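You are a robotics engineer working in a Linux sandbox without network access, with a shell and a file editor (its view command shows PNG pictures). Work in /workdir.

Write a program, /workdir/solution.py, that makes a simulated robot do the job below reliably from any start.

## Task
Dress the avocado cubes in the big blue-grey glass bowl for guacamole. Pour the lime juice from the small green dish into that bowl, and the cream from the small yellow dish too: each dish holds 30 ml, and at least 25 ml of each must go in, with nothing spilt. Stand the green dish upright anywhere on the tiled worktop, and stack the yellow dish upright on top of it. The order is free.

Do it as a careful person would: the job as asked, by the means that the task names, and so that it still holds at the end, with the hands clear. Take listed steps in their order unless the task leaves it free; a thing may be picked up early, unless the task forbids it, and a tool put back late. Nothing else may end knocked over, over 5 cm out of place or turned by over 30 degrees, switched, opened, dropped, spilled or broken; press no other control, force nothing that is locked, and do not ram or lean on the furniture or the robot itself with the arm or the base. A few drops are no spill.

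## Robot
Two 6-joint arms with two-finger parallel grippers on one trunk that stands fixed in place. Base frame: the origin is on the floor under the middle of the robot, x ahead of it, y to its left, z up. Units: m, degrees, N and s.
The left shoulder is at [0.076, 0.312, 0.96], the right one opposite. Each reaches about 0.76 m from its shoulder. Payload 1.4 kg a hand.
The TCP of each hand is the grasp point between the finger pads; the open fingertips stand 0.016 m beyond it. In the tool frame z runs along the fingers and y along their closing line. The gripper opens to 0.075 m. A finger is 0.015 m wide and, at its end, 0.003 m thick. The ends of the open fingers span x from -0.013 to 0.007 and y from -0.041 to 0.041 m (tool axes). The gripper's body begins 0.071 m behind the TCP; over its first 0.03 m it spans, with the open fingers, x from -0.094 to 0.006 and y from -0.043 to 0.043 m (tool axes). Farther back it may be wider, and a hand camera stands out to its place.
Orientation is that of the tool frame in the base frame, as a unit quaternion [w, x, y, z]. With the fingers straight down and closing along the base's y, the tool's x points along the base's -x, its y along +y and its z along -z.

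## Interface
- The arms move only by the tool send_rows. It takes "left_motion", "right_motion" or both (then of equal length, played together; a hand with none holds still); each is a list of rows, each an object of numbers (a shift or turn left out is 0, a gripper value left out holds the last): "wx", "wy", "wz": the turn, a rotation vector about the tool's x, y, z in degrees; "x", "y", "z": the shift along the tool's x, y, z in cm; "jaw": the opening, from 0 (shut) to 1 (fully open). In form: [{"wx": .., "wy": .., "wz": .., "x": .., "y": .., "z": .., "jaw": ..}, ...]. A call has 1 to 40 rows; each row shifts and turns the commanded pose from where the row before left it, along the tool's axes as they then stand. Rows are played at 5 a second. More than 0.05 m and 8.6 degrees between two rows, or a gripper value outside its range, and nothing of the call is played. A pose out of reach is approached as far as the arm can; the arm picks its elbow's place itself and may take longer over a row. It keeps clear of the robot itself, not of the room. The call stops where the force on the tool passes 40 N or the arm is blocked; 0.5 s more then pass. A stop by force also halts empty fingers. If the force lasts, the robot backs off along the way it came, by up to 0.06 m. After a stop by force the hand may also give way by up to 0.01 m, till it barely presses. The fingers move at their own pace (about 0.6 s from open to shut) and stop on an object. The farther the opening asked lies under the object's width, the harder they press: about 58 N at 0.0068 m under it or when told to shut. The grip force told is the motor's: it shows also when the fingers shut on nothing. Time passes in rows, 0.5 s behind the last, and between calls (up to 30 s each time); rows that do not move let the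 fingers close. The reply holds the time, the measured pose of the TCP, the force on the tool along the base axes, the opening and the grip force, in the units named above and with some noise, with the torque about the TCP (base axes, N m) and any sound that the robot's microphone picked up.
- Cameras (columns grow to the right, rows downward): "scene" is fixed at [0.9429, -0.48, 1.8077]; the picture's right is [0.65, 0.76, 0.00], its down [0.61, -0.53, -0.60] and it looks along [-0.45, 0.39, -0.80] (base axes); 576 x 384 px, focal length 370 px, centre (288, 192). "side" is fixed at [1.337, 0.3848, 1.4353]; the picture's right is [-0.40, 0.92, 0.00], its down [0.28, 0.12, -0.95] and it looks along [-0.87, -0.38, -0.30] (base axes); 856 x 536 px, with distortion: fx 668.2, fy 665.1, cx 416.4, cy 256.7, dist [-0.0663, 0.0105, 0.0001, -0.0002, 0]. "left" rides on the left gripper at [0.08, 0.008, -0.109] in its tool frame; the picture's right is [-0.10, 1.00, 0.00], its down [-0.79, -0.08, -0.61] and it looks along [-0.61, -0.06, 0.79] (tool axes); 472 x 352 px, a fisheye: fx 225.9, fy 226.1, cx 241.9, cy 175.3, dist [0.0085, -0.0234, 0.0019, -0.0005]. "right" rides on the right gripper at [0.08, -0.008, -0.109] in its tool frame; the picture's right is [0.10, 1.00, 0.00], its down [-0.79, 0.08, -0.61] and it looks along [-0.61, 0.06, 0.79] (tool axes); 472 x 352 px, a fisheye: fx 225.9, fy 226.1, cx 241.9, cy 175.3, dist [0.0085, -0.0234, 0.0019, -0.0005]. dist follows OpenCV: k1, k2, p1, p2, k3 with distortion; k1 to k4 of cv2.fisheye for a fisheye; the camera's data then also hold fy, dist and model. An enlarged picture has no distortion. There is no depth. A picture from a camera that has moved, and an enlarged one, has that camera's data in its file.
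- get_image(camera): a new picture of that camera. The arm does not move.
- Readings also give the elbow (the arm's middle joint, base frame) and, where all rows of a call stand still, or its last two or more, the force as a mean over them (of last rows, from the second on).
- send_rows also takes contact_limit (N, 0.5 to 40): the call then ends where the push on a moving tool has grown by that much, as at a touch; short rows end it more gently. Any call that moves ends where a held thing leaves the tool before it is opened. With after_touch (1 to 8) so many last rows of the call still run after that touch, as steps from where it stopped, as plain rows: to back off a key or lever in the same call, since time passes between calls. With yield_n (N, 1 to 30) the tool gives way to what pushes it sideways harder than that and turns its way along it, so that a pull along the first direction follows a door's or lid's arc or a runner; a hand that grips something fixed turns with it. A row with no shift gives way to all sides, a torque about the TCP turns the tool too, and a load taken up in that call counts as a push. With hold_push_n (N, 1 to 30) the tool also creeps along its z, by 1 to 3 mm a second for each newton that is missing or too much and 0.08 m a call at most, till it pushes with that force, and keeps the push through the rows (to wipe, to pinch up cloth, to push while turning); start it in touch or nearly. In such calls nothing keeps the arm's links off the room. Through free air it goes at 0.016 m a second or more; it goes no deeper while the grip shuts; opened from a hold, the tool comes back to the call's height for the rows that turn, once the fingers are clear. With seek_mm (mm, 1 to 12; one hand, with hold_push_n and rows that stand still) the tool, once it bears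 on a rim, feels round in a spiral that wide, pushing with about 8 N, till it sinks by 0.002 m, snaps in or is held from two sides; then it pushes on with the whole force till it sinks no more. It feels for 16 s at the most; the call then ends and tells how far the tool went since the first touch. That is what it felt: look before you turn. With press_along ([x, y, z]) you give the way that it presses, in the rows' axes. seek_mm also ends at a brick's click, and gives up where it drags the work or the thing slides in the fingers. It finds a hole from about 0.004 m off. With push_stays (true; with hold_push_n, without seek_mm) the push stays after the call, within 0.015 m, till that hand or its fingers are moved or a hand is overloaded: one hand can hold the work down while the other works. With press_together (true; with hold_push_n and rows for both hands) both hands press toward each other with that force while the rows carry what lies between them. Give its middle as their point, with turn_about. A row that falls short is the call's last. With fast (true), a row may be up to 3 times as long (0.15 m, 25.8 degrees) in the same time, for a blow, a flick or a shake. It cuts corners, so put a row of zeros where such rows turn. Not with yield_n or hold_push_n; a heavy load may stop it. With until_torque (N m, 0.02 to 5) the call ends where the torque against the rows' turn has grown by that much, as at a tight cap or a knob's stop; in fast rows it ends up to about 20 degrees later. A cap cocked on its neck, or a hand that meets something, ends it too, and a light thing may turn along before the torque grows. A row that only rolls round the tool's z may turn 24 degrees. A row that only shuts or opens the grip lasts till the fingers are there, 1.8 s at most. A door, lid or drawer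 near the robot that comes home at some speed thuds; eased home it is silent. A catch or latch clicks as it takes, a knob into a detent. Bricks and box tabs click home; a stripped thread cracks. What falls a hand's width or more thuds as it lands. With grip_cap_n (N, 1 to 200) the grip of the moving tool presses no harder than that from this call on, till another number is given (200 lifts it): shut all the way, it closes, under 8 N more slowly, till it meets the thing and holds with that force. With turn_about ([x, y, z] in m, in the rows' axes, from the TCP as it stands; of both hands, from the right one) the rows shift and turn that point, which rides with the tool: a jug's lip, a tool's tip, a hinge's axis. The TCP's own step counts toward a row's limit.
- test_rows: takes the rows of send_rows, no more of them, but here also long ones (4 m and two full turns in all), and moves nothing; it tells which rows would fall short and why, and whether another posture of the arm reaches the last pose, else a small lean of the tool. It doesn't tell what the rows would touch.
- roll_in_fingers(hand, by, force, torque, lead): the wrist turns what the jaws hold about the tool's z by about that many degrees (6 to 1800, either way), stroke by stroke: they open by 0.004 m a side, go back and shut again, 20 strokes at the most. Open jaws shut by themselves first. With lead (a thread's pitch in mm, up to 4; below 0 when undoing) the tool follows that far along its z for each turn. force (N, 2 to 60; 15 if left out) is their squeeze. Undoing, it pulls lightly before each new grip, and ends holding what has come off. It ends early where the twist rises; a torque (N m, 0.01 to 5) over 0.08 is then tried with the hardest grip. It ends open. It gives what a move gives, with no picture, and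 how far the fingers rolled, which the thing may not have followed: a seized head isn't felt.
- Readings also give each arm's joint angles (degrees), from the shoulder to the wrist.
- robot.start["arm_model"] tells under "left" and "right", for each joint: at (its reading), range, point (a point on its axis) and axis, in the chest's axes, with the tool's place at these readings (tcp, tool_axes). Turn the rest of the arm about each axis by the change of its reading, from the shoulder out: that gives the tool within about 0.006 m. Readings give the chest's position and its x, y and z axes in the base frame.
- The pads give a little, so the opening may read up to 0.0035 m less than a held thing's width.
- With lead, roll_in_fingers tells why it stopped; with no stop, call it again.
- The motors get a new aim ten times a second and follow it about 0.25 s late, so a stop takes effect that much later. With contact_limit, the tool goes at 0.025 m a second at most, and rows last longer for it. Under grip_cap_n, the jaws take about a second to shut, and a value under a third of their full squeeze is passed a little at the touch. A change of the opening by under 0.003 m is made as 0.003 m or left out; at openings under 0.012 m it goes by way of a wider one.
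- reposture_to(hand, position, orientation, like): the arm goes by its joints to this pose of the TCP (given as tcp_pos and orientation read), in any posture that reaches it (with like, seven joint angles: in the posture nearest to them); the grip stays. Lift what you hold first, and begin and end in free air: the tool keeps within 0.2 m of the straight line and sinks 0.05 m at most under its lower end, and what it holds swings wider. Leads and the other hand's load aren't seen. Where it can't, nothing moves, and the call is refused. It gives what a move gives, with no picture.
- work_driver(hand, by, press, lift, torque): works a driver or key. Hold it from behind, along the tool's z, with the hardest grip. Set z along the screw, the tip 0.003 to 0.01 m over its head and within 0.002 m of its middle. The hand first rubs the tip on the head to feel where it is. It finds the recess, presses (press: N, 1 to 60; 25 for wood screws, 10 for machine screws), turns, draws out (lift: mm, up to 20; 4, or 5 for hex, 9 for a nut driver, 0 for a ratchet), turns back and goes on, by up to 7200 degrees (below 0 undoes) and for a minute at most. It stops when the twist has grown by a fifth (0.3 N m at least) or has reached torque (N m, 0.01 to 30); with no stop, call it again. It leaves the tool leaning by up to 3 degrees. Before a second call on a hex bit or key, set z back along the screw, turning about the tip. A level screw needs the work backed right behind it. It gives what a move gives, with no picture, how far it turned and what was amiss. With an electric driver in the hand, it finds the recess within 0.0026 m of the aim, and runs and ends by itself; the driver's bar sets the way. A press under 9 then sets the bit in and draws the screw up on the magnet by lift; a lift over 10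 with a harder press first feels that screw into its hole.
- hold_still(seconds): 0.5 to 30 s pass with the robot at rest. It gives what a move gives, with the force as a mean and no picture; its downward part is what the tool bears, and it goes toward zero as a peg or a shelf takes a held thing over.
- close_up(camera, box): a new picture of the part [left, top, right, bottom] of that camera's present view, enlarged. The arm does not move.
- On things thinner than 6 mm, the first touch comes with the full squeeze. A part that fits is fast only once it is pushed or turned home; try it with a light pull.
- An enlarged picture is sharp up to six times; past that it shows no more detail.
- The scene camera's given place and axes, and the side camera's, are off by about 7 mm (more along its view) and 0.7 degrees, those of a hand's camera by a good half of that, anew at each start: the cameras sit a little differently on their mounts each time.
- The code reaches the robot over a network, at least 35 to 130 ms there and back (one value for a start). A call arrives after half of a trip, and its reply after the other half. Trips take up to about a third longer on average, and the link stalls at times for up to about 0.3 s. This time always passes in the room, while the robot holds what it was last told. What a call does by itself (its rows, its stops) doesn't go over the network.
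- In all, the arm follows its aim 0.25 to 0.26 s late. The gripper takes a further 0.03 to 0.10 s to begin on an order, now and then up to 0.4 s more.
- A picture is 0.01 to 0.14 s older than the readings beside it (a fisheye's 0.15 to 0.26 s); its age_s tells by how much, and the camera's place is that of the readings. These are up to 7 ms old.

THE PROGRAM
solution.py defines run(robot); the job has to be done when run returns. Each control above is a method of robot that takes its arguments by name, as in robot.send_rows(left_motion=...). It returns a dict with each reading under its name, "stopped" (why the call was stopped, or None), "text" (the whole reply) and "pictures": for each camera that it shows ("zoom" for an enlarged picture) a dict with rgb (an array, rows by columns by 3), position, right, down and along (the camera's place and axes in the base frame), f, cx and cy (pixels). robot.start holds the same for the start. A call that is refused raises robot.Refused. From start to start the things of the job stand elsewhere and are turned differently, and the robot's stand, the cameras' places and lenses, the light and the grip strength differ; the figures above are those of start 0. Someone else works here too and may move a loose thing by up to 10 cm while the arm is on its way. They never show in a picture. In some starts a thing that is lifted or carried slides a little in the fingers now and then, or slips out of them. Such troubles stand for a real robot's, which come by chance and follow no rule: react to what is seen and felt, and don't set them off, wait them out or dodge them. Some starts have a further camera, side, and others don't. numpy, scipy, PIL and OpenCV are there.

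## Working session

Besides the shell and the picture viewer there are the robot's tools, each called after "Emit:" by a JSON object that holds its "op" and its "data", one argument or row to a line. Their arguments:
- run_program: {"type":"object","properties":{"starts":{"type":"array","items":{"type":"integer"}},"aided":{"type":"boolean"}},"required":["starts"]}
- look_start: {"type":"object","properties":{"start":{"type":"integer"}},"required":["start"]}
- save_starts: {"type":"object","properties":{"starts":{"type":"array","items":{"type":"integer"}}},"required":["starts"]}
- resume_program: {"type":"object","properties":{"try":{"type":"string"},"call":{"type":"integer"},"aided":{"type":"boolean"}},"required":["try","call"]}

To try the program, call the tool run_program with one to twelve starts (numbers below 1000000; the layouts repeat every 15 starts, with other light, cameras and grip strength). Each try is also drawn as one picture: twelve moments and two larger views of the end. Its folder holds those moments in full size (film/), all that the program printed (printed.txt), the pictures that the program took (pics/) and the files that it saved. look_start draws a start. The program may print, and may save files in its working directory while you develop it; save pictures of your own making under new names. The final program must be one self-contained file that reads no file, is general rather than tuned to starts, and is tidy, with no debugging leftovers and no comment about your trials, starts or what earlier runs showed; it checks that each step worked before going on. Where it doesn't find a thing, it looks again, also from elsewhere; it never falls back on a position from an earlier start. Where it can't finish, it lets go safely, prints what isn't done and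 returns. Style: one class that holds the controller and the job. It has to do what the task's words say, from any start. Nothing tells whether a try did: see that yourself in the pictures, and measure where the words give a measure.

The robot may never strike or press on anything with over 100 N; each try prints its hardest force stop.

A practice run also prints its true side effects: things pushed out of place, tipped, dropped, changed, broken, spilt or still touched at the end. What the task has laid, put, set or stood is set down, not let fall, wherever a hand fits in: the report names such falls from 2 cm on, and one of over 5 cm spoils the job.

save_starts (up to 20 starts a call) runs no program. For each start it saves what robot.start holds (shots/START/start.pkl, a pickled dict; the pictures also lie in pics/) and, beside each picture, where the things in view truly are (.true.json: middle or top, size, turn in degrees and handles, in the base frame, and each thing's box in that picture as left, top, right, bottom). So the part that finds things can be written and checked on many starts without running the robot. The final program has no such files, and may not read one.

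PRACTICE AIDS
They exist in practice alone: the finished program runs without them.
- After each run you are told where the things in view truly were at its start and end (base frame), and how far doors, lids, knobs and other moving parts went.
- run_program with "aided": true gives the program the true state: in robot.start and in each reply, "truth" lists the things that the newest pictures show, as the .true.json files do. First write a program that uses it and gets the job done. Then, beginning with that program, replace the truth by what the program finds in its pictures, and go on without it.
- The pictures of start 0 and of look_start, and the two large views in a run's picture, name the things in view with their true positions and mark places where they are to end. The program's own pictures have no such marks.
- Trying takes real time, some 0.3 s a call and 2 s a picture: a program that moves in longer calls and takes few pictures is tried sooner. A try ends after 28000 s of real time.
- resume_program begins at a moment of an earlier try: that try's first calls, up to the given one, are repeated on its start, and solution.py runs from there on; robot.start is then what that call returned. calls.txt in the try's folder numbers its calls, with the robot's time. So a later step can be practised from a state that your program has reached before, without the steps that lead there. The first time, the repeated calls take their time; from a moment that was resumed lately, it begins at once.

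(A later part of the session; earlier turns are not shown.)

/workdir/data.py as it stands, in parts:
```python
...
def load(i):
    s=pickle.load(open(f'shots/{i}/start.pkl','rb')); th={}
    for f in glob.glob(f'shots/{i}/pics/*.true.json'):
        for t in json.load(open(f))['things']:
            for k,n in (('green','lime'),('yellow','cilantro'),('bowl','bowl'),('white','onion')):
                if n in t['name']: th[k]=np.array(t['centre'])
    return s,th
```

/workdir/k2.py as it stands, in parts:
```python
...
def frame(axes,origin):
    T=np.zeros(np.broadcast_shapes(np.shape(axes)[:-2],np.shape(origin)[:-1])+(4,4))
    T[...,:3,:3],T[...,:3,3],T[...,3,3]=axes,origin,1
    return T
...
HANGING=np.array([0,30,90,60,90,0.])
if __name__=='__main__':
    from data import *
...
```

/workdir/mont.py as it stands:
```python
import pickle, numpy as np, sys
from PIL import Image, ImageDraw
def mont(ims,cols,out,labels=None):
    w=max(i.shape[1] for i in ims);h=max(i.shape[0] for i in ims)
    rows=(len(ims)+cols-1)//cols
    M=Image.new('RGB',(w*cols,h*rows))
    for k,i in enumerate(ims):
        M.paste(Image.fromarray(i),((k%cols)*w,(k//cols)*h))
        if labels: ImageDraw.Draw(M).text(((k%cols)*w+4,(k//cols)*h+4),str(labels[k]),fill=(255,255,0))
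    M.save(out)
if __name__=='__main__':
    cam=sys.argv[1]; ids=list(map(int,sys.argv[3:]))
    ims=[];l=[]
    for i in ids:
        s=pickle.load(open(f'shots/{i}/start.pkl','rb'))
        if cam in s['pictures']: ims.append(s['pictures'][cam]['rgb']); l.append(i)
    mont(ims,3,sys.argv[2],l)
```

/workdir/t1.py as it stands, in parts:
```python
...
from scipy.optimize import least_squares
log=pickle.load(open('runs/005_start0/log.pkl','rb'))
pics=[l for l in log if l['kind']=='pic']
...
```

Emit:
{"op": "run_program", "data": {
  "starts": [0,3,6,9,13,18,19,23,26,28,31,43],
  "aided": true
}}

```text
start 0: the program ran to its end; ended at 7 s after 6 calls; force stops 0; side effects: none; picture: runs/009_start0/film.png
truly, at the start (base frame, m): dish of lime juice middle [0.581, -0.25, 0.933], turned -173.0 degrees; blue glass mixing bowl middle [0.543, -0.031, 0.964], turned 90.0 degrees; tiled worktop top [0.88, -0.23, 0.91], turned 90.0 degrees; dish of chopped cilantro middle [0.691, -0.345, 0.933], turned -95.0 degrees; scored avocado cube middle [0.42, 0.396, 0.955], turned 12.0 degrees; scored avocado cube middle [0.421, 0.366, 0.956], turned 12.0 degrees; scored avocado cube middle [0.443, 0.401, 0.953], turned 12.0 degrees; steel tablespoon middle [0.395, -0.047, 0.918], turned -84.0 degrees; part-spooned avocado half middle [0.443, 0.387, 0.954], turned 12.0 degrees; scored avocado cube middle [0.459, 0.448, 0.952], turned -5.0 degrees; scored avocado cube middle [0.442, 0.369, 0.955], turned 12.0 degrees; scored avocado cube middle [0.411, 0.328, 0.954], turned 2.0 degrees; scored avocado cube middle [0.462, 0.47, 0.95], turned -5.0 degrees; avocado cube middle [0.53, -0.085, 0.923], turned 87.0 degrees; scored avocado cube middle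 [0.407, 0.297, 0.955], turned 2.0 degrees; avocado cube middle [0.493, -0.062, 0.928], turned 97.0 degrees
truly, at the end (base frame, m): dish of lime juice middle [0.581, -0.25, 0.933], turned -173.0 degrees; blue glass mixing bowl middle [0.543, -0.031, 0.964], turned 90.0 degrees; tiled worktop top [0.88, -0.23, 0.91], turned 90.0 degrees; dish of chopped cilantro middle [0.691, -0.345, 0.933], turned -95.0 degrees; scored avocado cube middle [0.42, 0.396, 0.955], turned 12.0 degrees; scored avocado cube middle [0.421, 0.366, 0.956], turned 12.0 degrees; scored avocado cube middle [0.443, 0.401, 0.953], turned 12.0 degrees; part-spooned avocado half middle [0.443, 0.387, 0.954], turned 12.0 degrees; scored avocado cube middle [0.459, 0.448, 0.952], turned -5.0 degrees; scored avocado cube middle [0.442, 0.369, 0.955], turned 12.0 degrees; scored avocado cube middle [0.411, 0.328, 0.954], turned 2.0 degrees; scored avocado cube middle [0.462, 0.47, 0.95], turned -5.0 degrees; scored avocado cube middle [0.407, 0.297, 0.955], turned 2.0 degrees; scored avocado cube middle [0.481, 0.445, 0.952], turned -5.0 degrees; scored avocado cube middle [0.437, 0.328, 0.952], turned 2.0 degrees; small avocado half middle [0.482, 0.459, 0.95], turned -5.0 degrees
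[61, 138, 439, 384] (384, 576, 3) ['scene', 'right', 'left', 'side']

start 3: the program ran to its end; ended at 7 s after 6 calls; force stops 0; side effects: none; picture: runs/009_start3/film.png
truly, at the start (base frame, m): dish of lime juice middle [0.582, -0.324, 0.933], turned 118.0 degrees; blue glass mixing bowl middle [0.543, -0.131, 0.964], turned 90.0 degrees; tiled worktop top [0.88, -0.33, 0.91], turned 90.0 degrees; dish of chopped cilantro middle [0.655, -0.458, 0.933], turned 0.0 degrees; steel tablespoon middle [0.395, -0.147, 0.918], turned -84.0 degrees; scored avocado cube middle [0.42, 0.296, 0.955], turned 12.0 degrees; scored avocado cube middle [0.421, 0.266, 0.956], turned 12.0 degrees; scored avocado cube middle [0.443, 0.301, 0.953], turned 12.0 degrees; scored avocado cube middle [0.459, 0.348, 0.952], turned -5.0 degrees; part-spooned avocado half middle [0.443, 0.287, 0.954], turned 12.0 degrees; scored avocado cube middle [0.442, 0.269, 0.955], turned 12.0 degrees; small avocado half middle [0.482, 0.359, 0.95], turned -5.0 degrees; scored avocado cube middle [0.483, 0.371, 0.949], turned -5.0 degrees; scored avocado cube middle [0.411, 0.228, 0.954], turned 2.0 degrees; scored avocado cube middle [0.437, 0.228, 0.952], turned 2.0 degrees; scored avocado cube middle [0.407, 0.197, 0.955], turned 2.0 degrees
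truly, at the end (base frame, m): dish of lime juice middle [0.582, -0.324, 0.933], turned 118.0 degrees; blue glass mixing bowl middle [0.543, -0.131, 0.964], turned 90.0 degrees; tiled worktop top [0.88, -0.33, 0.91], turned 90.0 degrees; dish of chopped cilantro middle [0.655, -0.458, 0.933], turned 0.0 degrees; scored avocado cube middle [0.42, 0.296, 0.955], turned 12.0 degrees; scored avocado cube middle [0.421, 0.266, 0.956], turned 12.0 degrees; scored avocado cube middle [0.443, 0.301, 0.953], turned 12.0 degrees; scored avocado cube middle [0.459, 0.348, 0.952], turned -5.0 degrees; part-spooned avocado half middle [0.443, 0.287, 0.954], turned 12.0 degrees; scored avocado cube middle [0.442, 0.269, 0.955], turned 12.0 degrees; small avocado half middle [0.482, 0.359, 0.95], turned -5.0 degrees; scored avocado cube middle [0.483, 0.371, 0.949], turned -5.0 degrees; scored avocado cube middle [0.411, 0.228, 0.954], turned 2.0 degrees; steel tablespoon middle [0.395, -0.147, 0.918], turned -84.0 degrees; scored avocado cube middle [0.437, 0.228, 0.952], turned 2.0 degrees; scored avocado cube middle [0.407, 0.197, 0.955], turned 2.0 degrees
[250, 105, 447, 384] (384, 576, 3) ['scene', 'right', 'left', 'side']

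start 6: the program ran to its end; ended at 7 s after 6 calls; force stops 0; side effects: none; picture: runs/009_start6/film.png
truly, at the start (base frame, m): dish of lime juice middle [0.6, -0.33, 0.933], turned 90.0 degrees; blue glass mixing bowl middle [0.543, -0.131, 0.964], turned 90.0 degrees; tiled worktop top [0.88, -0.33, 0.91], turned 90.0 degrees; dish of chopped cilantro middle [0.736, -0.353, 0.933], turned -40.0 degrees; steel tablespoon middle [0.395, -0.147, 0.918], turned -84.0 degrees; scored avocado cube middle [0.42, 0.296, 0.955], turned 12.0 degrees; scored avocado cube middle [0.421, 0.266, 0.956], turned 12.0 degrees; scored avocado cube middle [0.443, 0.301, 0.953], turned 12.0 degrees; scored avocado cube middle [0.459, 0.348, 0.952], turned -5.0 degrees; scored avocado cube middle [0.462, 0.37, 0.95], turned -5.0 degrees; part-spooned avocado half middle [0.443, 0.287, 0.954], turned 12.0 degrees; scored avocado cube middle [0.442, 0.269, 0.955], turned 12.0 degrees; small avocado half middle [0.482, 0.359, 0.95], turned -5.0 degrees; scored avocado cube middle [0.483, 0.371, 0.949], turned -5.0 degrees; scored avocado cube middle [0.481, 0.345, 0.952], turned -5.0 degrees; scored avocado cube middle [0.411, 0.228, 0.954], turned 2.0 degrees
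truly, at the end (base frame, m): dish of lime juice middle [0.6, -0.33, 0.933], turned 90.0 degrees; blue glass mixing bowl middle [0.543, -0.131, 0.964], turned 90.0 degrees; tiled worktop top [0.88, -0.33, 0.91], turned 90.0 degrees; dish of chopped cilantro middle [0.736, -0.353, 0.933], turned -40.0 degrees; scored avocado cube middle [0.42, 0.296, 0.955], turned 12.0 degrees; scored avocado cube middle [0.421, 0.266, 0.956], turned 12.0 degrees; scored avocado cube middle [0.443, 0.301, 0.953], turned 12.0 degrees; scored avocado cube middle [0.459, 0.348, 0.952], turned -5.0 degrees; scored avocado cube middle [0.462, 0.37, 0.95], turned -5.0 degrees; part-spooned avocado half middle [0.443, 0.287, 0.954], turned 12.0 degrees; scored avocado cube middle [0.442, 0.269, 0.955], turned 12.0 degrees; small avocado half middle [0.482, 0.359, 0.95], turned -5.0 degrees; scored avocado cube middle [0.483, 0.371, 0.949], turned -5.0 degrees; scored avocado cube middle [0.481, 0.345, 0.952], turned -5.0 degrees; scored avocado cube middle [0.411, 0.228, 0.954], turned 2.0 degrees; steel tablespoon middle [0.395, -0.147, 0.918], turned -84.0 degrees
[117, 115, 439, 384] (384, 576, 3) ['scene', 'right', 'left', 'side']

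start 9: the program ran to its end; ended at 7 s after 6 calls; force stops 0; side effects: none; picture: runs/009_start9/film.png
truly, at the start (base frame, m): dish of lime juice middle [0.628, -0.33, 0.933], turned 178.0 degrees; blue glass mixing bowl middle [0.543, -0.131, 0.964], turned 90.0 degrees; tiled worktop top [0.88, -0.33, 0.91], turned 90.0 degrees; dish of chopped cilantro middle [0.646, -0.442, 0.933], turned 77.0 degrees; steel tablespoon middle [0.395, -0.147, 0.918], turned -84.0 degrees; avocado cube middle [0.493, -0.162, 0.928], turned 97.0 degrees; avocado cube middle [0.513, -0.166, 0.923], turned 88.0 degrees; avocado cube middle [0.53, -0.185, 0.923], turned 87.0 degrees; scored avocado cube middle [0.462, 0.37, 0.95], turned -5.0 degrees; scored avocado cube middle [0.42, 0.296, 0.955], turned 12.0 degrees; scored avocado cube middle [0.459, 0.348, 0.952], turned -5.0 degrees; avocado cube middle [0.525, -0.152, 0.935], turned 115.0 degrees; avocado cube middle [0.514, -0.133, 0.936], turned 93.0 degrees; scored avocado cube middle [0.443, 0.301, 0.953], turned 12.0 degrees; scored avocado cube middle [0.421, 0.266, 0.956], turned 12.0 degrees; avocado cube middle [0.554, -0.198, 0.935], turned 92.0 degrees
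truly, at the end (base frame, m): dish of lime juice middle [0.628, -0.33, 0.933], turned 178.0 degrees; blue glass mixing bowl middle [0.543, -0.131, 0.964], turned 90.0 degrees; tiled worktop top [0.88, -0.33, 0.91], turned 90.0 degrees; dish of chopped cilantro middle [0.646, -0.442, 0.933], turned 77.0 degrees; steel tablespoon middle [0.395, -0.147, 0.918], turned -84.0 degrees; avocado cube middle [0.493, -0.162, 0.928], turned 97.0 degrees; avocado cube middle [0.513, -0.166, 0.923], turned 88.0 degrees; avocado cube middle [0.53, -0.185, 0.923], turned 87.0 degrees; scored avocado cube middle [0.462, 0.37, 0.95], turned -5.0 degrees; avocado cube middle [0.554, -0.198, 0.935], turned 92.0 degrees; scored avocado cube middle [0.42, 0.296, 0.955], turned 12.0 degrees; scored avocado cube middle [0.459, 0.348, 0.952], turned -5.0 degrees; avocado cube middle [0.525, -0.152, 0.935], turned 115.0 degrees; avocado cube middle [0.514, -0.133, 0.936], turned 93.0 degrees; scored avocado cube middle [0.443, 0.301, 0.953], turned 12.0 degrees; scored avocado cube middle [0.421, 0.266, 0.956], turned 12.0 degrees
[89, 156, 514, 384] (384, 576, 3) ['scene', 'right', 'left', 'side']

start 13: the program ran to its end; ended at 6 s after 6 calls; force stops 0; side effects: none; picture: runs/009_start13/film.png
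truly, at the start (base frame, m): dish of lime juice middle [0.55, -0.38, 0.933], turned 90.0 degrees; blue glass mixing bowl middle [0.493, -0.181, 0.964], turned 90.0 degrees; tiled worktop top [0.83, -0.38, 0.91], turned 90.0 degrees; dish of chopped cilantro middle [0.681, -0.434, 0.933], turned 139.0 degrees; scored avocado cube middle [0.37, 0.246, 0.955], turned 12.0 degrees; scored avocado cube middle [0.371, 0.216, 0.956], turned 12.0 degrees; scored avocado cube middle [0.393, 0.251, 0.953], turned 12.0 degrees; scored avocado cube middle [0.409, 0.298, 0.952], turned -5.0 degrees; scored avocado cube middle [0.412, 0.32, 0.95], turned -5.0 degrees; part-spooned avocado half middle [0.393, 0.237, 0.954], turned 12.0 degrees; scored avocado cube middle [0.392, 0.219, 0.955], turned 12.0 degrees; scored avocado cube middle [0.431, 0.295, 0.952], turned -5.0 degrees; small avocado half middle [0.432, 0.309, 0.95], turned -5.0 degrees; scored avocado cube middle [0.433, 0.321, 0.949], turned -5.0 degrees; scored avocado cube middle [0.361, 0.178, 0.954], turned 2.0 degrees; scored avocado cube middle [0.453, 0.299, 0.952], turned -5.0 degrees
truly, at the end (base frame, m): dish of lime juice middle [0.55, -0.38, 0.933], turned 90.0 degrees; blue glass mixing bowl middle [0.493, -0.181, 0.964], turned 90.0 degrees; tiled worktop top [0.83, -0.38, 0.91], turned 90.0 degrees; dish of chopped cilantro middle [0.681, -0.434, 0.933], turned 139.0 degrees; scored avocado cube middle [0.37, 0.246, 0.955], turned 12.0 degrees; scored avocado cube middle [0.371, 0.216, 0.956], turned 12.0 degrees; scored avocado cube middle [0.393, 0.251, 0.953], turned 12.0 degrees; scored avocado cube middle [0.409, 0.298, 0.952], turned -5.0 degrees; scored avocado cube middle [0.412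, 0.32, 0.95], turned -5.0 degrees; part-spooned avocado half middle [0.393, 0.237, 0.954], turned 12.0 degrees; scored avocado cube middle [0.392, 0.219, 0.955], turned 12.0 degrees; scored avocado cube middle [0.431, 0.295, 0.952], turned -5.0 degrees; small avocado half middle [0.432, 0.309, 0.95], turned -5.0 degrees; scored avocado cube middle [0.433, 0.321, 0.949], turned -5.0 degrees; scored avocado cube middle [0.361, 0.178, 0.954], turned 2.0 degrees; scored avocado cube middle [0.453, 0.299, 0.952], turned -5.0 degrees
[166, 23, 576, 308] (384, 576, 3) ['scene', 'right', 'left', 'side']

start 18: the program ran to its end; ended at 7 s after 6 calls; force stops 0; side effects: none; picture: runs/009_start18/film.png
truly, at the start (base frame, m): dish of lime juice middle [0.582, -0.324, 0.933], turned 118.0 degrees; blue glass mixing bowl middle [0.543, -0.131, 0.964], turned 90.0 degrees; dish of chopped cilantro middle [0.655, -0.458, 0.933], turned 0.0 degrees; steel tablespoon middle [0.395, -0.147, 0.918], turned -84.0 degrees; scored avocado cube middle [0.42, 0.296, 0.955], turned 12.0 degrees; scored avocado cube middle [0.421, 0.266, 0.956], turned 12.0 degrees; scored avocado cube middle [0.443, 0.301, 0.953], turned 12.0 degrees; scored avocado cube middle [0.459, 0.348, 0.952], turned -5.0 degrees; scored avocado cube middle [0.462, 0.37, 0.95], turned -5.0 degrees; part-spooned avocado half middle [0.443, 0.287, 0.954], turned 12.0 degrees; scored avocado cube middle [0.442, 0.269, 0.955], turned 12.0 degrees; small avocado half middle [0.482, 0.359, 0.95], turned -5.0 degrees; scored avocado cube middle [0.483, 0.371, 0.949], turned -5.0 degrees; scored avocado cube middle [0.481, 0.345, 0.952], turned -5.0 degrees; scored avocado cube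 middle [0.411, 0.228, 0.954], turned 2.0 degrees; scored avocado cube middle [0.504, 0.369, 0.951], turned -5.0 degrees
truly, at the end (base frame, m): dish of lime juice middle [0.582, -0.324, 0.933], turned 118.0 degrees; blue glass mixing bowl middle [0.543, -0.131, 0.964], turned 90.0 degrees; tiled worktop top [0.88, -0.33, 0.91], turned 90.0 degrees; dish of chopped cilantro middle [0.655, -0.458, 0.933], turned 0.0 degrees; scored avocado cube middle [0.42, 0.296, 0.955], turned 12.0 degrees; scored avocado cube middle [0.421, 0.266, 0.956], turned 12.0 degrees; scored avocado cube middle [0.443, 0.301, 0.953], turned 12.0 degrees; scored avocado cube middle [0.459, 0.348, 0.952], turned -5.0 degrees; scored avocado cube middle [0.462, 0.37, 0.95], turned -5.0 degrees; part-spooned avocado half middle [0.443, 0.287, 0.954], turned 12.0 degrees; scored avocado cube middle [0.442, 0.269, 0.955], turned 12.0 degrees; small avocado half middle [0.482, 0.359, 0.95], turned -5.0 degrees; scored avocado cube middle [0.483, 0.371, 0.949], turned -5.0 degrees; scored avocado cube middle [0.481, 0.345, 0.952], turned -5.0 degrees; scored avocado cube middle [0.411, 0.228, 0.954], turned 2.0 degrees; steel tablespoon middle [0.395, -0.147, 0.918], turned -84.0 degrees
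[92, 149, 508, 384] (384, 576, 3) ['scene', 'right', 'left', 'side']

start 19: the program ran to its end; ended at 7 s after 6 calls; force stops 0; side effects: none; picture: runs/009_start19/film.png
truly, at the start (base frame, m): dish of lime juice middle [0.6, -0.18, 0.933], turned 90.0 degrees; blue glass mixing bowl middle [0.543, 0.019, 0.964], turned 90.0 degrees; tiled worktop top [0.88, -0.18, 0.91], turned 90.0 degrees; dish of chopped cilantro middle [0.671, -0.295, 0.933], turned -76.0 degrees; scored avocado cube middle [0.421, 0.416, 0.956], turned 12.0 degrees; scored avocado cube middle [0.42, 0.446, 0.955], turned 12.0 degrees; scored avocado cube middle [0.411, 0.378, 0.954], turned 2.0 degrees; scored avocado cube middle [0.407, 0.347, 0.955], turned 2.0 degrees; part-spooned avocado half middle [0.443, 0.437, 0.954], turned 12.0 degrees; scored avocado cube middle [0.443, 0.451, 0.953], turned 12.0 degrees; scored avocado cube middle [0.442, 0.419, 0.955], turned 12.0 degrees; part-spooned avocado half middle [0.433, 0.363, 0.953], turned 2.0 degrees; scored avocado cube middle [0.437, 0.378, 0.952], turned 2.0 degrees; scored avocado cube middle [0.431, 0.347, 0.954], turned 2.0 degrees; scored avocado cube middle [0.459, 0.498, 0.952], turned -5.0 degrees; scored avocado cube middle [0.462, 0.52, 0.95], turned -5.0 degrees
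truly, at the end (base frame, m): dish of lime juice middle [0.6, -0.18, 0.933], turned 90.0 degrees; blue glass mixing bowl middle [0.543, 0.019, 0.964], turned 90.0 degrees; tiled worktop top [0.88, -0.18, 0.91], turned 90.0 degrees; dish of chopped cilantro middle [0.671, -0.295, 0.933], turned -76.0 degrees; scored avocado cube middle [0.421, 0.416, 0.956], turned 12.0 degrees; scored avocado cube middle [0.42, 0.446, 0.955], turned 12.0 degrees; scored avocado cube middle [0.411, 0.378, 0.954], turned 2.0 degrees; scored avocado cube middle [0.407, 0.347, 0.955], turned 2.0 degrees; part-spooned avocado half middle [0.443, 0.437, 0.954], turned 12.0 degrees; scored avocado cube middle [0.443, 0.451, 0.953], turned 12.0 degrees; scored avocado cube middle [0.442, 0.419, 0.955], turned 12.0 degrees; part-spooned avocado half middle [0.433, 0.363, 0.953], turned 2.0 degrees; scored avocado cube middle [0.437, 0.378, 0.952], turned 2.0 degrees; scored avocado cube middle [0.431, 0.347, 0.954], turned 2.0 degrees; scored avocado cube middle [0.459, 0.498, 0.952], turned -5.0 degrees; scored avocado cube middle [0.462, 0.52, 0.95], turned -5.0 degrees
[89, 137, 424, 384] (384, 576, 3) ['scene', 'right', 'left', 'side']

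start 23: the program ran to its end; ended at 7 s after 6 calls; force stops 0; side effects: none; picture: runs/009_start23/film.png
truly, at the start (base frame, m): dish of lime juice middle [0.59, -0.212, 0.933], turned 176.0 degrees; blue glass mixing bowl middle [0.543, -0.031, 0.964], turned 90.0 degrees; tiled worktop top [0.88, -0.23, 0.91], turned 90.0 degrees; dish of chopped cilantro middle [0.728, -0.33, 0.933], turned 162.0 degrees; scored avocado cube middle [0.42, 0.396, 0.955], turned 12.0 degrees; scored avocado cube middle [0.421, 0.366, 0.956], turned 12.0 degrees; scored avocado cube middle [0.443, 0.401, 0.953], turned 12.0 degrees; part-spooned avocado half middle [0.443, 0.387, 0.954], turned 12.0 degrees; scored avocado cube middle [0.411, 0.328, 0.954], turned 2.0 degrees; scored avocado cube middle [0.442, 0.369, 0.955], turned 12.0 degrees; scored avocado cube middle [0.459, 0.448, 0.952], turned -5.0 degrees; steel tablespoon middle [0.395, -0.047, 0.918], turned -84.0 degrees; scored avocado cube middle [0.462, 0.47, 0.95], turned -5.0 degrees; scored avocado cube middle [0.407, 0.297, 0.955], turned 2.0 degrees; scored avocado cube middle [0.437, 0.328, 0.952], turned 2.0 degrees; avocado cube middle [0.53, -0.085, 0.923], turned 87.0 degrees
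truly, at the end (base frame, m): dish of lime juice middle [0.59, -0.212, 0.933], turned 176.0 degrees; blue glass mixing bowl middle [0.543, -0.031, 0.964], turned 90.0 degrees; tiled worktop top [0.88, -0.23, 0.91], turned 90.0 degrees; dish of chopped cilantro middle [0.728, -0.33, 0.933], turned 162.0 degrees; scored avocado cube middle [0.42, 0.396, 0.955], turned 12.0 degrees; scored avocado cube middle [0.421, 0.366, 0.956], turned 12.0 degrees; scored avocado cube middle [0.443, 0.401, 0.953], turned 12.0 degrees; part-spooned avocado half middle [0.443, 0.387, 0.954], turned 12.0 degrees; scored avocado cube middle [0.411, 0.328, 0.954], turned 2.0 degrees; scored avocado cube middle [0.442, 0.369, 0.955], turned 12.0 degrees; scored avocado cube middle [0.459, 0.448, 0.952], turned -5.0 degrees; scored avocado cube middle [0.462, 0.47, 0.95], turned -5.0 degrees; scored avocado cube middle [0.407, 0.297, 0.955], turned 2.0 degrees; scored avocado cube middle [0.437, 0.328, 0.952], turned 2.0 degrees; scored avocado cube middle [0.481, 0.445, 0.952], turned -5.0 degrees; part-spooned avocado half middle [0.433, 0.313, 0.953], turned 2.0 degrees
[149, 137, 576, 384] (384, 576, 3) ['scene', 'right', 'left', 'side']

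start 26: the program ran to its end; ended at 7 s after 6 calls; force stops 0; side effects: none; picture: runs/009_start26/film.png
truly, at the start (base frame, m): dish of lime juice middle [0.6, -0.23, 0.933], turned 90.0 degrees; blue glass mixing bowl middle [0.543, -0.031, 0.964], turned 90.0 degrees; tiled worktop top [0.88, -0.23, 0.91], turned 90.0 degrees; dish of chopped cilantro middle [0.661, -0.338, 0.933], turned -176.0 degrees; scored avocado cube middle [0.42, 0.396, 0.955], turned 12.0 degrees; scored avocado cube middle [0.421, 0.366, 0.956], turned 12.0 degrees; scored avocado cube middle [0.443, 0.401, 0.953], turned 12.0 degrees; part-spooned avocado half middle [0.443, 0.387, 0.954], turned 12.0 degrees; scored avocado cube middle [0.411, 0.328, 0.954], turned 2.0 degrees; scored avocado cube middle [0.442, 0.369, 0.955], turned 12.0 degrees; scored avocado cube middle [0.459, 0.448, 0.952], turned -5.0 degrees; steel tablespoon middle [0.395, -0.047, 0.918], turned -84.0 degrees; scored avocado cube middle [0.462, 0.47, 0.95], turned -5.0 degrees; scored avocado cube middle [0.407, 0.297, 0.955], turned 2.0 degrees; scored avocado cube middle [0.437, 0.328, 0.952], turned 2.0 degrees; avocado cube middle [0.53, -0.085, 0.923], turned 87.0 degrees
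truly, at the end (base frame, m): dish of lime juice middle [0.6, -0.23, 0.933], turned 90.0 degrees; blue glass mixing bowl middle [0.543, -0.031, 0.964], turned 90.0 degrees; tiled worktop top [0.88, -0.23, 0.91], turned 90.0 degrees; dish of chopped cilantro middle [0.661, -0.338, 0.933], turned -176.0 degrees; scored avocado cube middle [0.42, 0.396, 0.955], turned 12.0 degrees; scored avocado cube middle [0.421, 0.366, 0.956], turned 12.0 degrees; scored avocado cube middle [0.443, 0.401, 0.953], turned 12.0 degrees; part-spooned avocado half middle [0.443, 0.387, 0.954], turned 12.0 degrees; scored avocado cube middle [0.411, 0.328, 0.954], turned 2.0 degrees; scored avocado cube middle [0.442, 0.369, 0.955], turned 12.0 degrees; scored avocado cube middle [0.459, 0.448, 0.952], turned -5.0 degrees; scored avocado cube middle [0.462, 0.47, 0.95], turned -5.0 degrees; scored avocado cube middle [0.407, 0.297, 0.955], turned 2.0 degrees; scored avocado cube middle [0.437, 0.328, 0.952], turned 2.0 degrees; part-spooned avocado half middle [0.433, 0.313, 0.953], turned 2.0 degrees; scored avocado cube middle [0.481, 0.445, 0.952], turned -5.0 degrees
[78, 132, 439, 384] (384, 576, 3) ['scene', 'right', 'left', 'side']

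start 28: the program ran to its end; ended at 6 s after 6 calls; force stops 0; side effects: none; picture: runs/009_start28/film.png
truly, at the start (base frame, m): dish of lime juice middle [0.55, -0.38, 0.933], turned 90.0 degrees; blue glass mixing bowl middle [0.493, -0.181, 0.964], turned 90.0 degrees; tiled worktop top [0.83, -0.38, 0.91], turned 90.0 degrees; dish of chopped cilantro middle [0.681, -0.434, 0.933], turned 139.0 degrees; scored avocado cube middle [0.37, 0.246, 0.955], turned 12.0 degrees; scored avocado cube middle [0.371, 0.216, 0.956], turned 12.0 degrees; scored avocado cube middle [0.393, 0.251, 0.953], turned 12.0 degrees; scored avocado cube middle [0.409, 0.298, 0.952], turned -5.0 degrees; part-spooned avocado half middle [0.393, 0.237, 0.954], turned 12.0 degrees; scored avocado cube middle [0.412, 0.32, 0.95], turned -5.0 degrees; scored avocado cube middle [0.392, 0.219, 0.955], turned 12.0 degrees; scored avocado cube middle [0.431, 0.295, 0.952], turned -5.0 degrees; small avocado half middle [0.432, 0.309, 0.95], turned -5.0 degrees; scored avocado cube middle [0.433, 0.321, 0.949], turned -5.0 degrees; scored avocado cube middle [0.361, 0.178, 0.954], turned 2.0 degrees; scored avocado cube middle [0.453, 0.299, 0.952], turned -5.0 degrees
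truly, at the end (base frame, m): dish of lime juice middle [0.55, -0.38, 0.933], turned 90.0 degrees; blue glass mixing bowl middle [0.493, -0.181, 0.964], turned 90.0 degrees; tiled worktop top [0.83, -0.38, 0.91], turned 90.0 degrees; dish of chopped cilantro middle [0.681, -0.434, 0.933], turned 139.0 degrees; scored avocado cube middle [0.37, 0.246, 0.955], turned 12.0 degrees; scored avocado cube middle [0.371, 0.216, 0.956], turned 12.0 degrees; scored avocado cube middle [0.393, 0.251, 0.953], turned 12.0 degrees; scored avocado cube middle [0.409, 0.298, 0.952], turned -5.0 degrees; part-spooned avocado half middle [0.393, 0.237, 0.954], turned 12.0 degrees; scored avocado cube middle [0.412, 0.32, 0.95], turned -5.0 degrees; scored avocado cube middle [0.392, 0.219, 0.955], turned 12.0 degrees; scored avocado cube middle [0.431, 0.295, 0.952], turned -5.0 degrees; small avocado half middle [0.432, 0.309, 0.95], turned -5.0 degrees; scored avocado cube middle [0.433, 0.321, 0.949], turned -5.0 degrees; scored avocado cube middle [0.361, 0.178, 0.954], turned 2.0 degrees; scored avocado cube middle [0.453, 0.299, 0.952], turned -5.0 degrees
[0, 201, 469, 384] (384, 576, 3) ['scene', 'right', 'left', 'side']

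start 31: the program ran to its end; ended at 7 s after 6 calls; force stops 0; side effects: none; picture: runs/009_start31/film.png
truly, at the start (base frame, m): dish of lime juice middle [0.6, -0.23, 0.933], turned 90.0 degrees; blue glass mixing bowl middle [0.543, -0.031, 0.964], turned 90.0 degrees; tiled worktop top [0.88, -0.23, 0.91], turned 90.0 degrees; dish of chopped cilantro middle [0.601, -0.342, 0.933], turned -87.0 degrees; scored avocado cube middle [0.42, 0.396, 0.955], turned 12.0 degrees; scored avocado cube middle [0.421, 0.366, 0.956], turned 12.0 degrees; scored avocado cube middle [0.443, 0.401, 0.953], turned 12.0 degrees; steel tablespoon middle [0.395, -0.047, 0.918], turned -84.0 degrees; part-spooned avocado half middle [0.443, 0.387, 0.954], turned 12.0 degrees; scored avocado cube middle [0.411, 0.328, 0.954], turned 2.0 degrees; scored avocado cube middle [0.442, 0.369, 0.955], turned 12.0 degrees; scored avocado cube middle [0.459, 0.448, 0.952], turned -5.0 degrees; scored avocado cube middle [0.462, 0.47, 0.95], turned -5.0 degrees; scored avocado cube middle [0.407, 0.297, 0.955], turned 2.0 degrees; scored avocado cube middle [0.437, 0.328, 0.952], turned 2.0 degrees; avocado cube middle [0.554, -0.098, 0.935], turned 92.0 degrees
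truly, at the end (base frame, m): dish of lime juice middle [0.6, -0.23, 0.933], turned 90.0 degrees; blue glass mixing bowl middle [0.543, -0.031, 0.964], turned 90.0 degrees; tiled worktop top [0.88, -0.23, 0.91], turned 90.0 degrees; dish of chopped cilantro middle [0.601, -0.342, 0.933], turned -87.0 degrees; scored avocado cube middle [0.42, 0.396, 0.955], turned 12.0 degrees; scored avocado cube middle [0.421, 0.366, 0.956], turned 12.0 degrees; scored avocado cube middle [0.443, 0.401, 0.953], turned 12.0 degrees; part-spooned avocado half middle [0.443, 0.387, 0.954], turned 12.0 degrees; scored avocado cube middle [0.411, 0.328, 0.954], turned 2.0 degrees; scored avocado cube middle [0.442, 0.369, 0.955], turned 12.0 degrees; scored avocado cube middle [0.459, 0.448, 0.952], turned -5.0 degrees; scored avocado cube middle [0.462, 0.47, 0.95], turned -5.0 degrees; scored avocado cube middle [0.407, 0.297, 0.955], turned 2.0 degrees; scored avocado cube middle [0.437, 0.328, 0.952], turned 2.0 degrees; scored avocado cube middle [0.481, 0.445, 0.952], turned -5.0 degrees; small avocado half middle [0.482, 0.459, 0.95], turned -5.0 degrees
[220, 107, 576, 384] (384, 576, 3) ['scene', 'right', 'left', 'side']

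start 43: the program ran to its end; ended at 7 s after 6 calls; force stops 0; side effects: none; picture: runs/009_start43/film.png
truly, at the start (base frame, m): dish of lime juice middle [0.55, -0.38, 0.933], turned 90.0 degrees; blue glass mixing bowl middle [0.493, -0.181, 0.964], turned 90.0 degrees; tiled worktop top [0.83, -0.38, 0.91], turned 90.0 degrees; dish of chopped cilantro middle [0.681, -0.434, 0.933], turned 139.0 degrees; scored avocado cube middle [0.37, 0.246, 0.955], turned 12.0 degrees; scored avocado cube middle [0.371, 0.216, 0.956], turned 12.0 degrees; scored avocado cube middle [0.393, 0.251, 0.953], turned 12.0 degrees; scored avocado cube middle [0.409, 0.298, 0.952], turned -5.0 degrees; scored avocado cube middle [0.412, 0.32, 0.95], turned -5.0 degrees; part-spooned avocado half middle [0.393, 0.237, 0.954], turned 12.0 degrees; scored avocado cube middle [0.392, 0.219, 0.955], turned 12.0 degrees; scored avocado cube middle [0.431, 0.295, 0.952], turned -5.0 degrees; small avocado half middle [0.432, 0.309, 0.95], turned -5.0 degrees; scored avocado cube middle [0.433, 0.321, 0.949], turned -5.0 degrees; scored avocado cube middle [0.361, 0.178, 0.954], turned 2.0 degrees; scored avocado cube middle [0.453, 0.299, 0.952], turned -5.0 degrees
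truly, at the end (base frame, m): dish of lime juice middle [0.55, -0.38, 0.933], turned 90.0 degrees; blue glass mixing bowl middle [0.493, -0.181, 0.964], turned 90.0 degrees; tiled worktop top [0.83, -0.38, 0.91], turned 90.0 degrees; dish of chopped cilantro middle [0.681, -0.434, 0.933], turned 139.0 degrees; scored avocado cube middle [0.37, 0.246, 0.955], turned 12.0 degrees; scored avocado cube middle [0.371, 0.216, 0.956], turned 12.0 degrees; scored avocado cube middle [0.393, 0.251, 0.953], turned 12.0 degrees; scored avocado cube middle [0.409, 0.298, 0.952], turned -5.0 degrees; scored avocado cube middle [0.412, 0.32, 0.95], turned -5.0 degrees; part-spooned avocado half middle [0.393, 0.237, 0.954], turned 12.0 degrees; scored avocado cube middle [0.392, 0.219, 0.955], turned 12.0 degrees; scored avocado cube middle [0.431, 0.295, 0.952], turned -5.0 degrees; small avocado half middle [0.432, 0.309, 0.95], turned -5.0 degrees; scored avocado cube middle [0.433, 0.321, 0.949], turned -5.0 degrees; scored avocado cube middle [0.361, 0.178, 0.954], turned 2.0 degrees; scored avocado cube middle [0.453, 0.299, 0.952], turned -5.0 degrees
[147, 127, 436, 384] (384, 576, 3) ['scene', 'right', 'left', 'side']
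```

```bash
cd /workdir && python - <<'EOF'
import pickle,glob
from mont import mont
S=[0, 3, 6, 9, 13, 18, 19, 23, 26, 28, 31, 43]
L={i:pickle.load(open(f'runs/009_start{i}/log.pkl','rb')) for i in S}
mont([L[i][0]['pic']['rgb'] for i in S],4,'view/a.png',S)
mont([L[i][1]['pic']['rgb'] for i in S],3,'view/b.png',S)
print({k:v for k,v in L[3][1]['pic'].items() if k!='rgb'})
print({k:v for k,v in L[3][0]['pic'].items() if k!='rgb'})
EOF
```

```text
{'position': array([ 0.4897, -0.9535,  2.1148]), 'right': array([ 0.9997, -0.0244,  0.    ]), 'down': array([-0.0199, -0.8151, -0.579 ]), 'along': array([ 0.0141,  0.5788, -0.8154]), 'f': 726.0, 'cx': 204.7, 'cy': 119.7, 'age_s': 0.06}
{'position': array([ 0.2333, -0.3093,  1.0802]), 'right': array([-0.0519,  0.9952, -0.0835]), 'down': array([-0.0419,  0.0815,  0.9958]), 'along': array([0.9978, 0.0552, 0.0376]), 'f': 225.9, 'cx': 241.9, 'cy': 175.3, 'fy': 226.1, 'dist': array([ 0.0085, -0.0234,  0.0019, -0.0005]), 'model': 'fisheye', 'age_s': 0.193}
```

View /workdir/view/a.png

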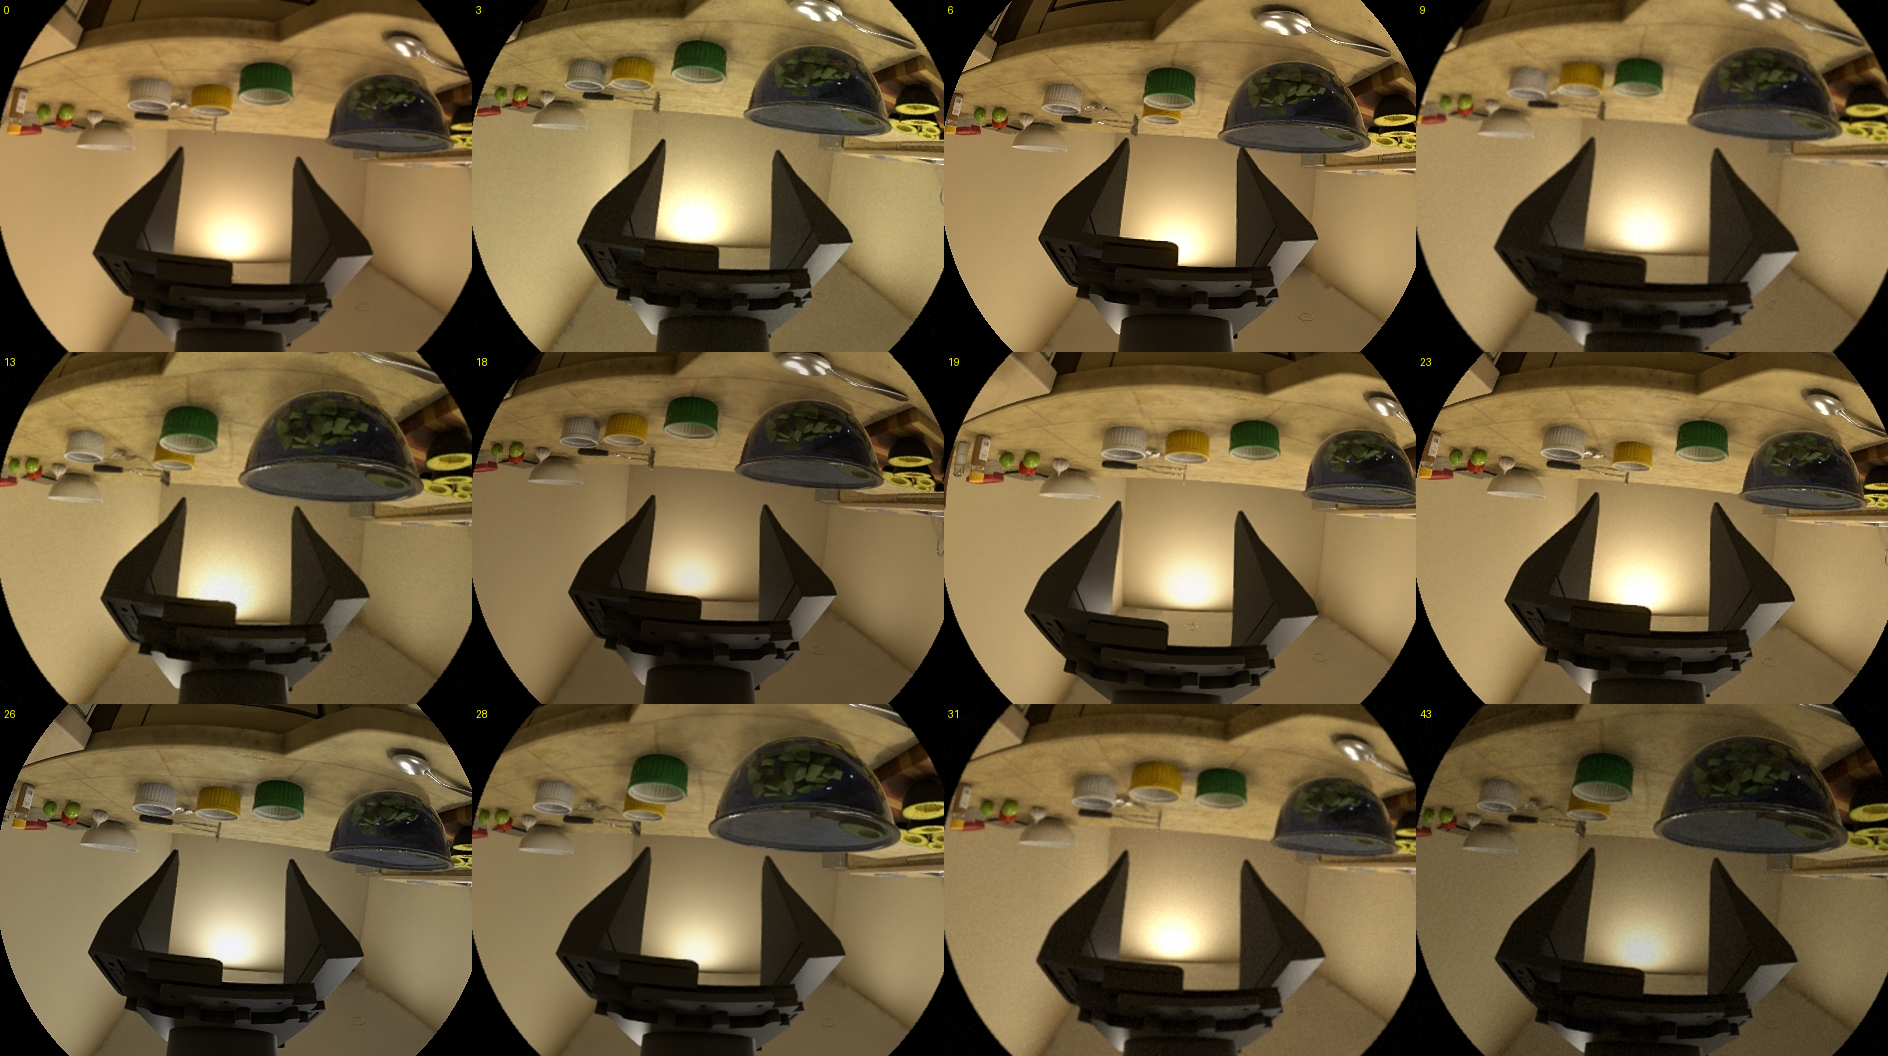

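View /workdir/view/b.png

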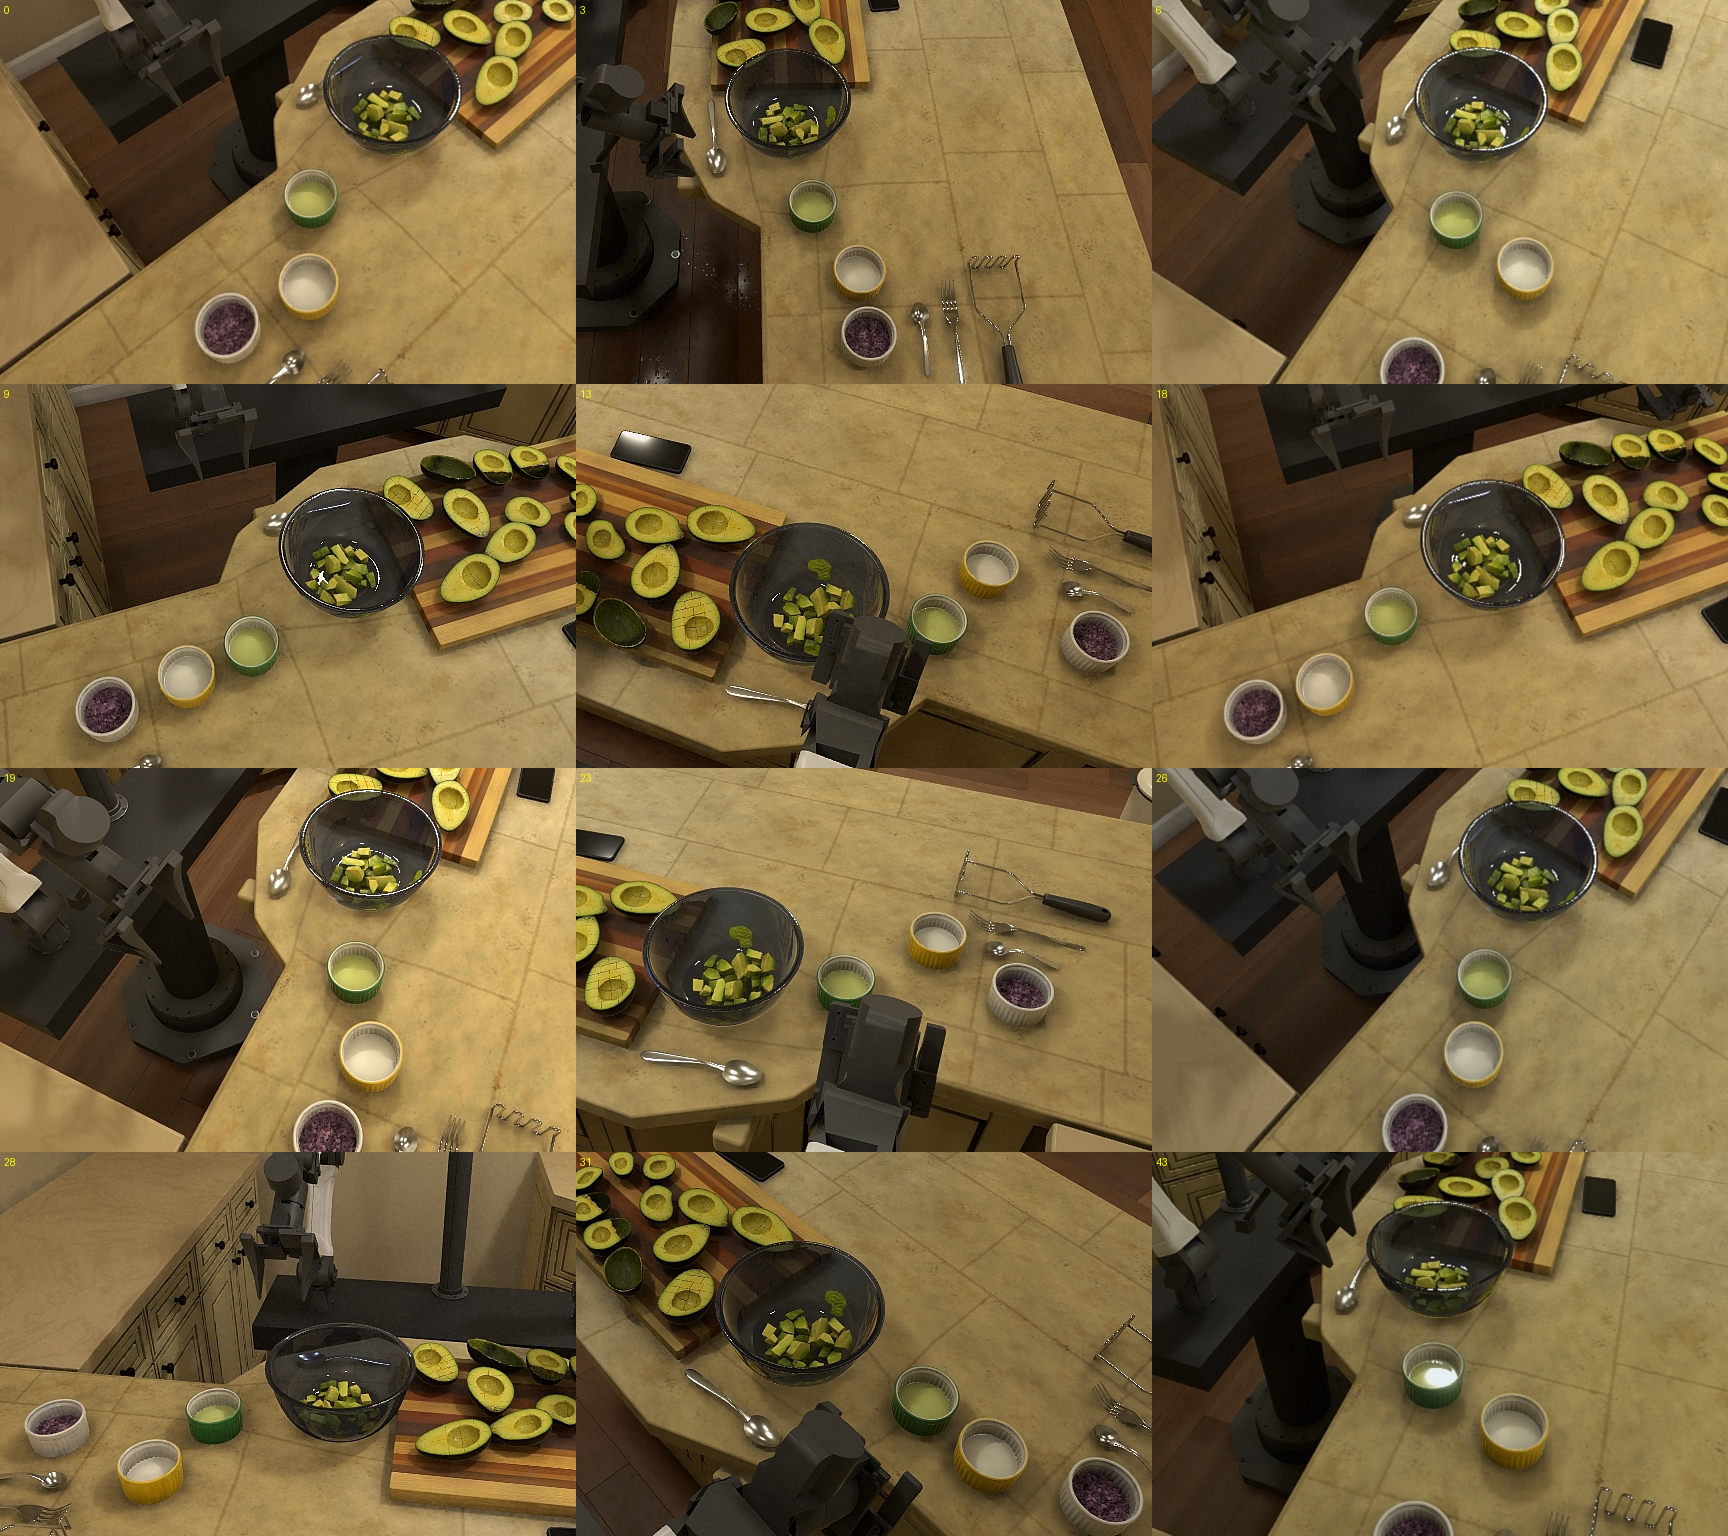

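```bash
cd /workdir && cat > v3.py <<'EOF'
import numpy as np, cv2, pickle
from k2 import *
from scipy import ndimage
from scipy.optimize import least_squares
WORKTOP=0.91
def unit(v): return v/np.linalg.norm(v,axis=-1,keepdims=True)
def ramp(v,a,b): return np.clip((v-a)/(b-a),0,1)
def camera(pic): return frame(np.array([pic['right'],pic['down'],pic['along']]).T,pic['position'])
def rays(pic):
    h,w=pic['rgb'].shape[:2]
    x,y=np.meshgrid((np.arange(w)+0.5-pic['cx'])/pic['f'],(np.arange(h)+0.5-pic['cy'])/pic.get('fy',pic['f']))
    a=np.linspace(0,1.3,200); k=pic.get('dist',np.zeros(5))
    rho=a*np.polyval([*k[::-1],1],a*a) if pic.get('model')=='fisheye' else np.tan(a)
    r=np.hypot(x,y)+1e-9; a=np.interp(r,rho,a)
    return np.stack([np.sin(a)*x/r,np.sin(a)*y/r,np.cos(a)],-1)
def tile_colour(pic,d):
    e=pic['position']; t=(WORKTOP-e[2])/np.minimum(d[...,2],-1e-6); P=e+t[...,None]*d
    k=(abs(P[...,0]-0.75)<0.2)&(abs(P[...,1]+0.4)<0.25)&(pic['rgb'].max(-1)>40)
    return np.median(pic['rgb'][k],0)
def masks(pic,tile):
    im=cv2.GaussianBlur(pic['rgb'].astype(np.float32),(0,0),0.7)/tile
    r,g,b=im[...,0],im[...,1],im[...,2]
    blue=(b-r)/(b+r+0.1)
    return dict(green=ramp((g-r)/(g+r+0.1),0.10,0.30),yellow=ramp(-blue,0.15,0.45)*ramp(r,0.25,0.45)*ramp((g-r)/(g+r+0.1),-0.2,-0.12),white=ramp(blue,0.06,0.2)*ramp(r,0.35,0.5),bowl=ramp(blue,0.02,0.14)*ramp(r,0.65,0.45)),blue,(g-r)/(g+r+0.1),r
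def pics(run): return [l for l in pickle.load(open(f'runs/{run}/log.pkl','rb')) if l['kind']=='pic']
if __name__=='__main__':
    from mont import mont
    P=[pics(f'009_start{i}')[0] for i in (0,3,13,43)]+[pics('005_start0')[i] for i in (3,6,14,17)]
    ims=[]
    for l in P:
        pic=l['pic']; d=rays(pic)@camera(pic)[:3,:3].T; tile=tile_colour(pic,d); print(tile)
        m,blue,gr,r=masks(pic,tile)
        o=m['green'][...,None]*[0,255,0]+m['yellow'][...,None]*[255,200,0]+m['white'][...,None]*[255,255,255]+m['bowl'][...,None]*[60,60,255]
        ims+= [pic['rgb'][:200],np.clip(o,0,255).astype(np.uint8)[:200],np.repeat(np.clip(128+blue*200,0,255).astype(np.uint8)[:200,:,None],3,2),np.repeat(np.clip(r*200,0,255).astype(np.uint8)[:200,:,None],3,2)]
    mont(ims,4,'view/a.png')
EOF
python v3.py
```

```text
[159. 126.  74.]
[145. 125.  79.]
[143. 120.  72.]
[105.  87.  51.]
[112.  87.  49.]
[171. 134.  79.]
[129. 100.  58.]
[148. 118.  73.]
```

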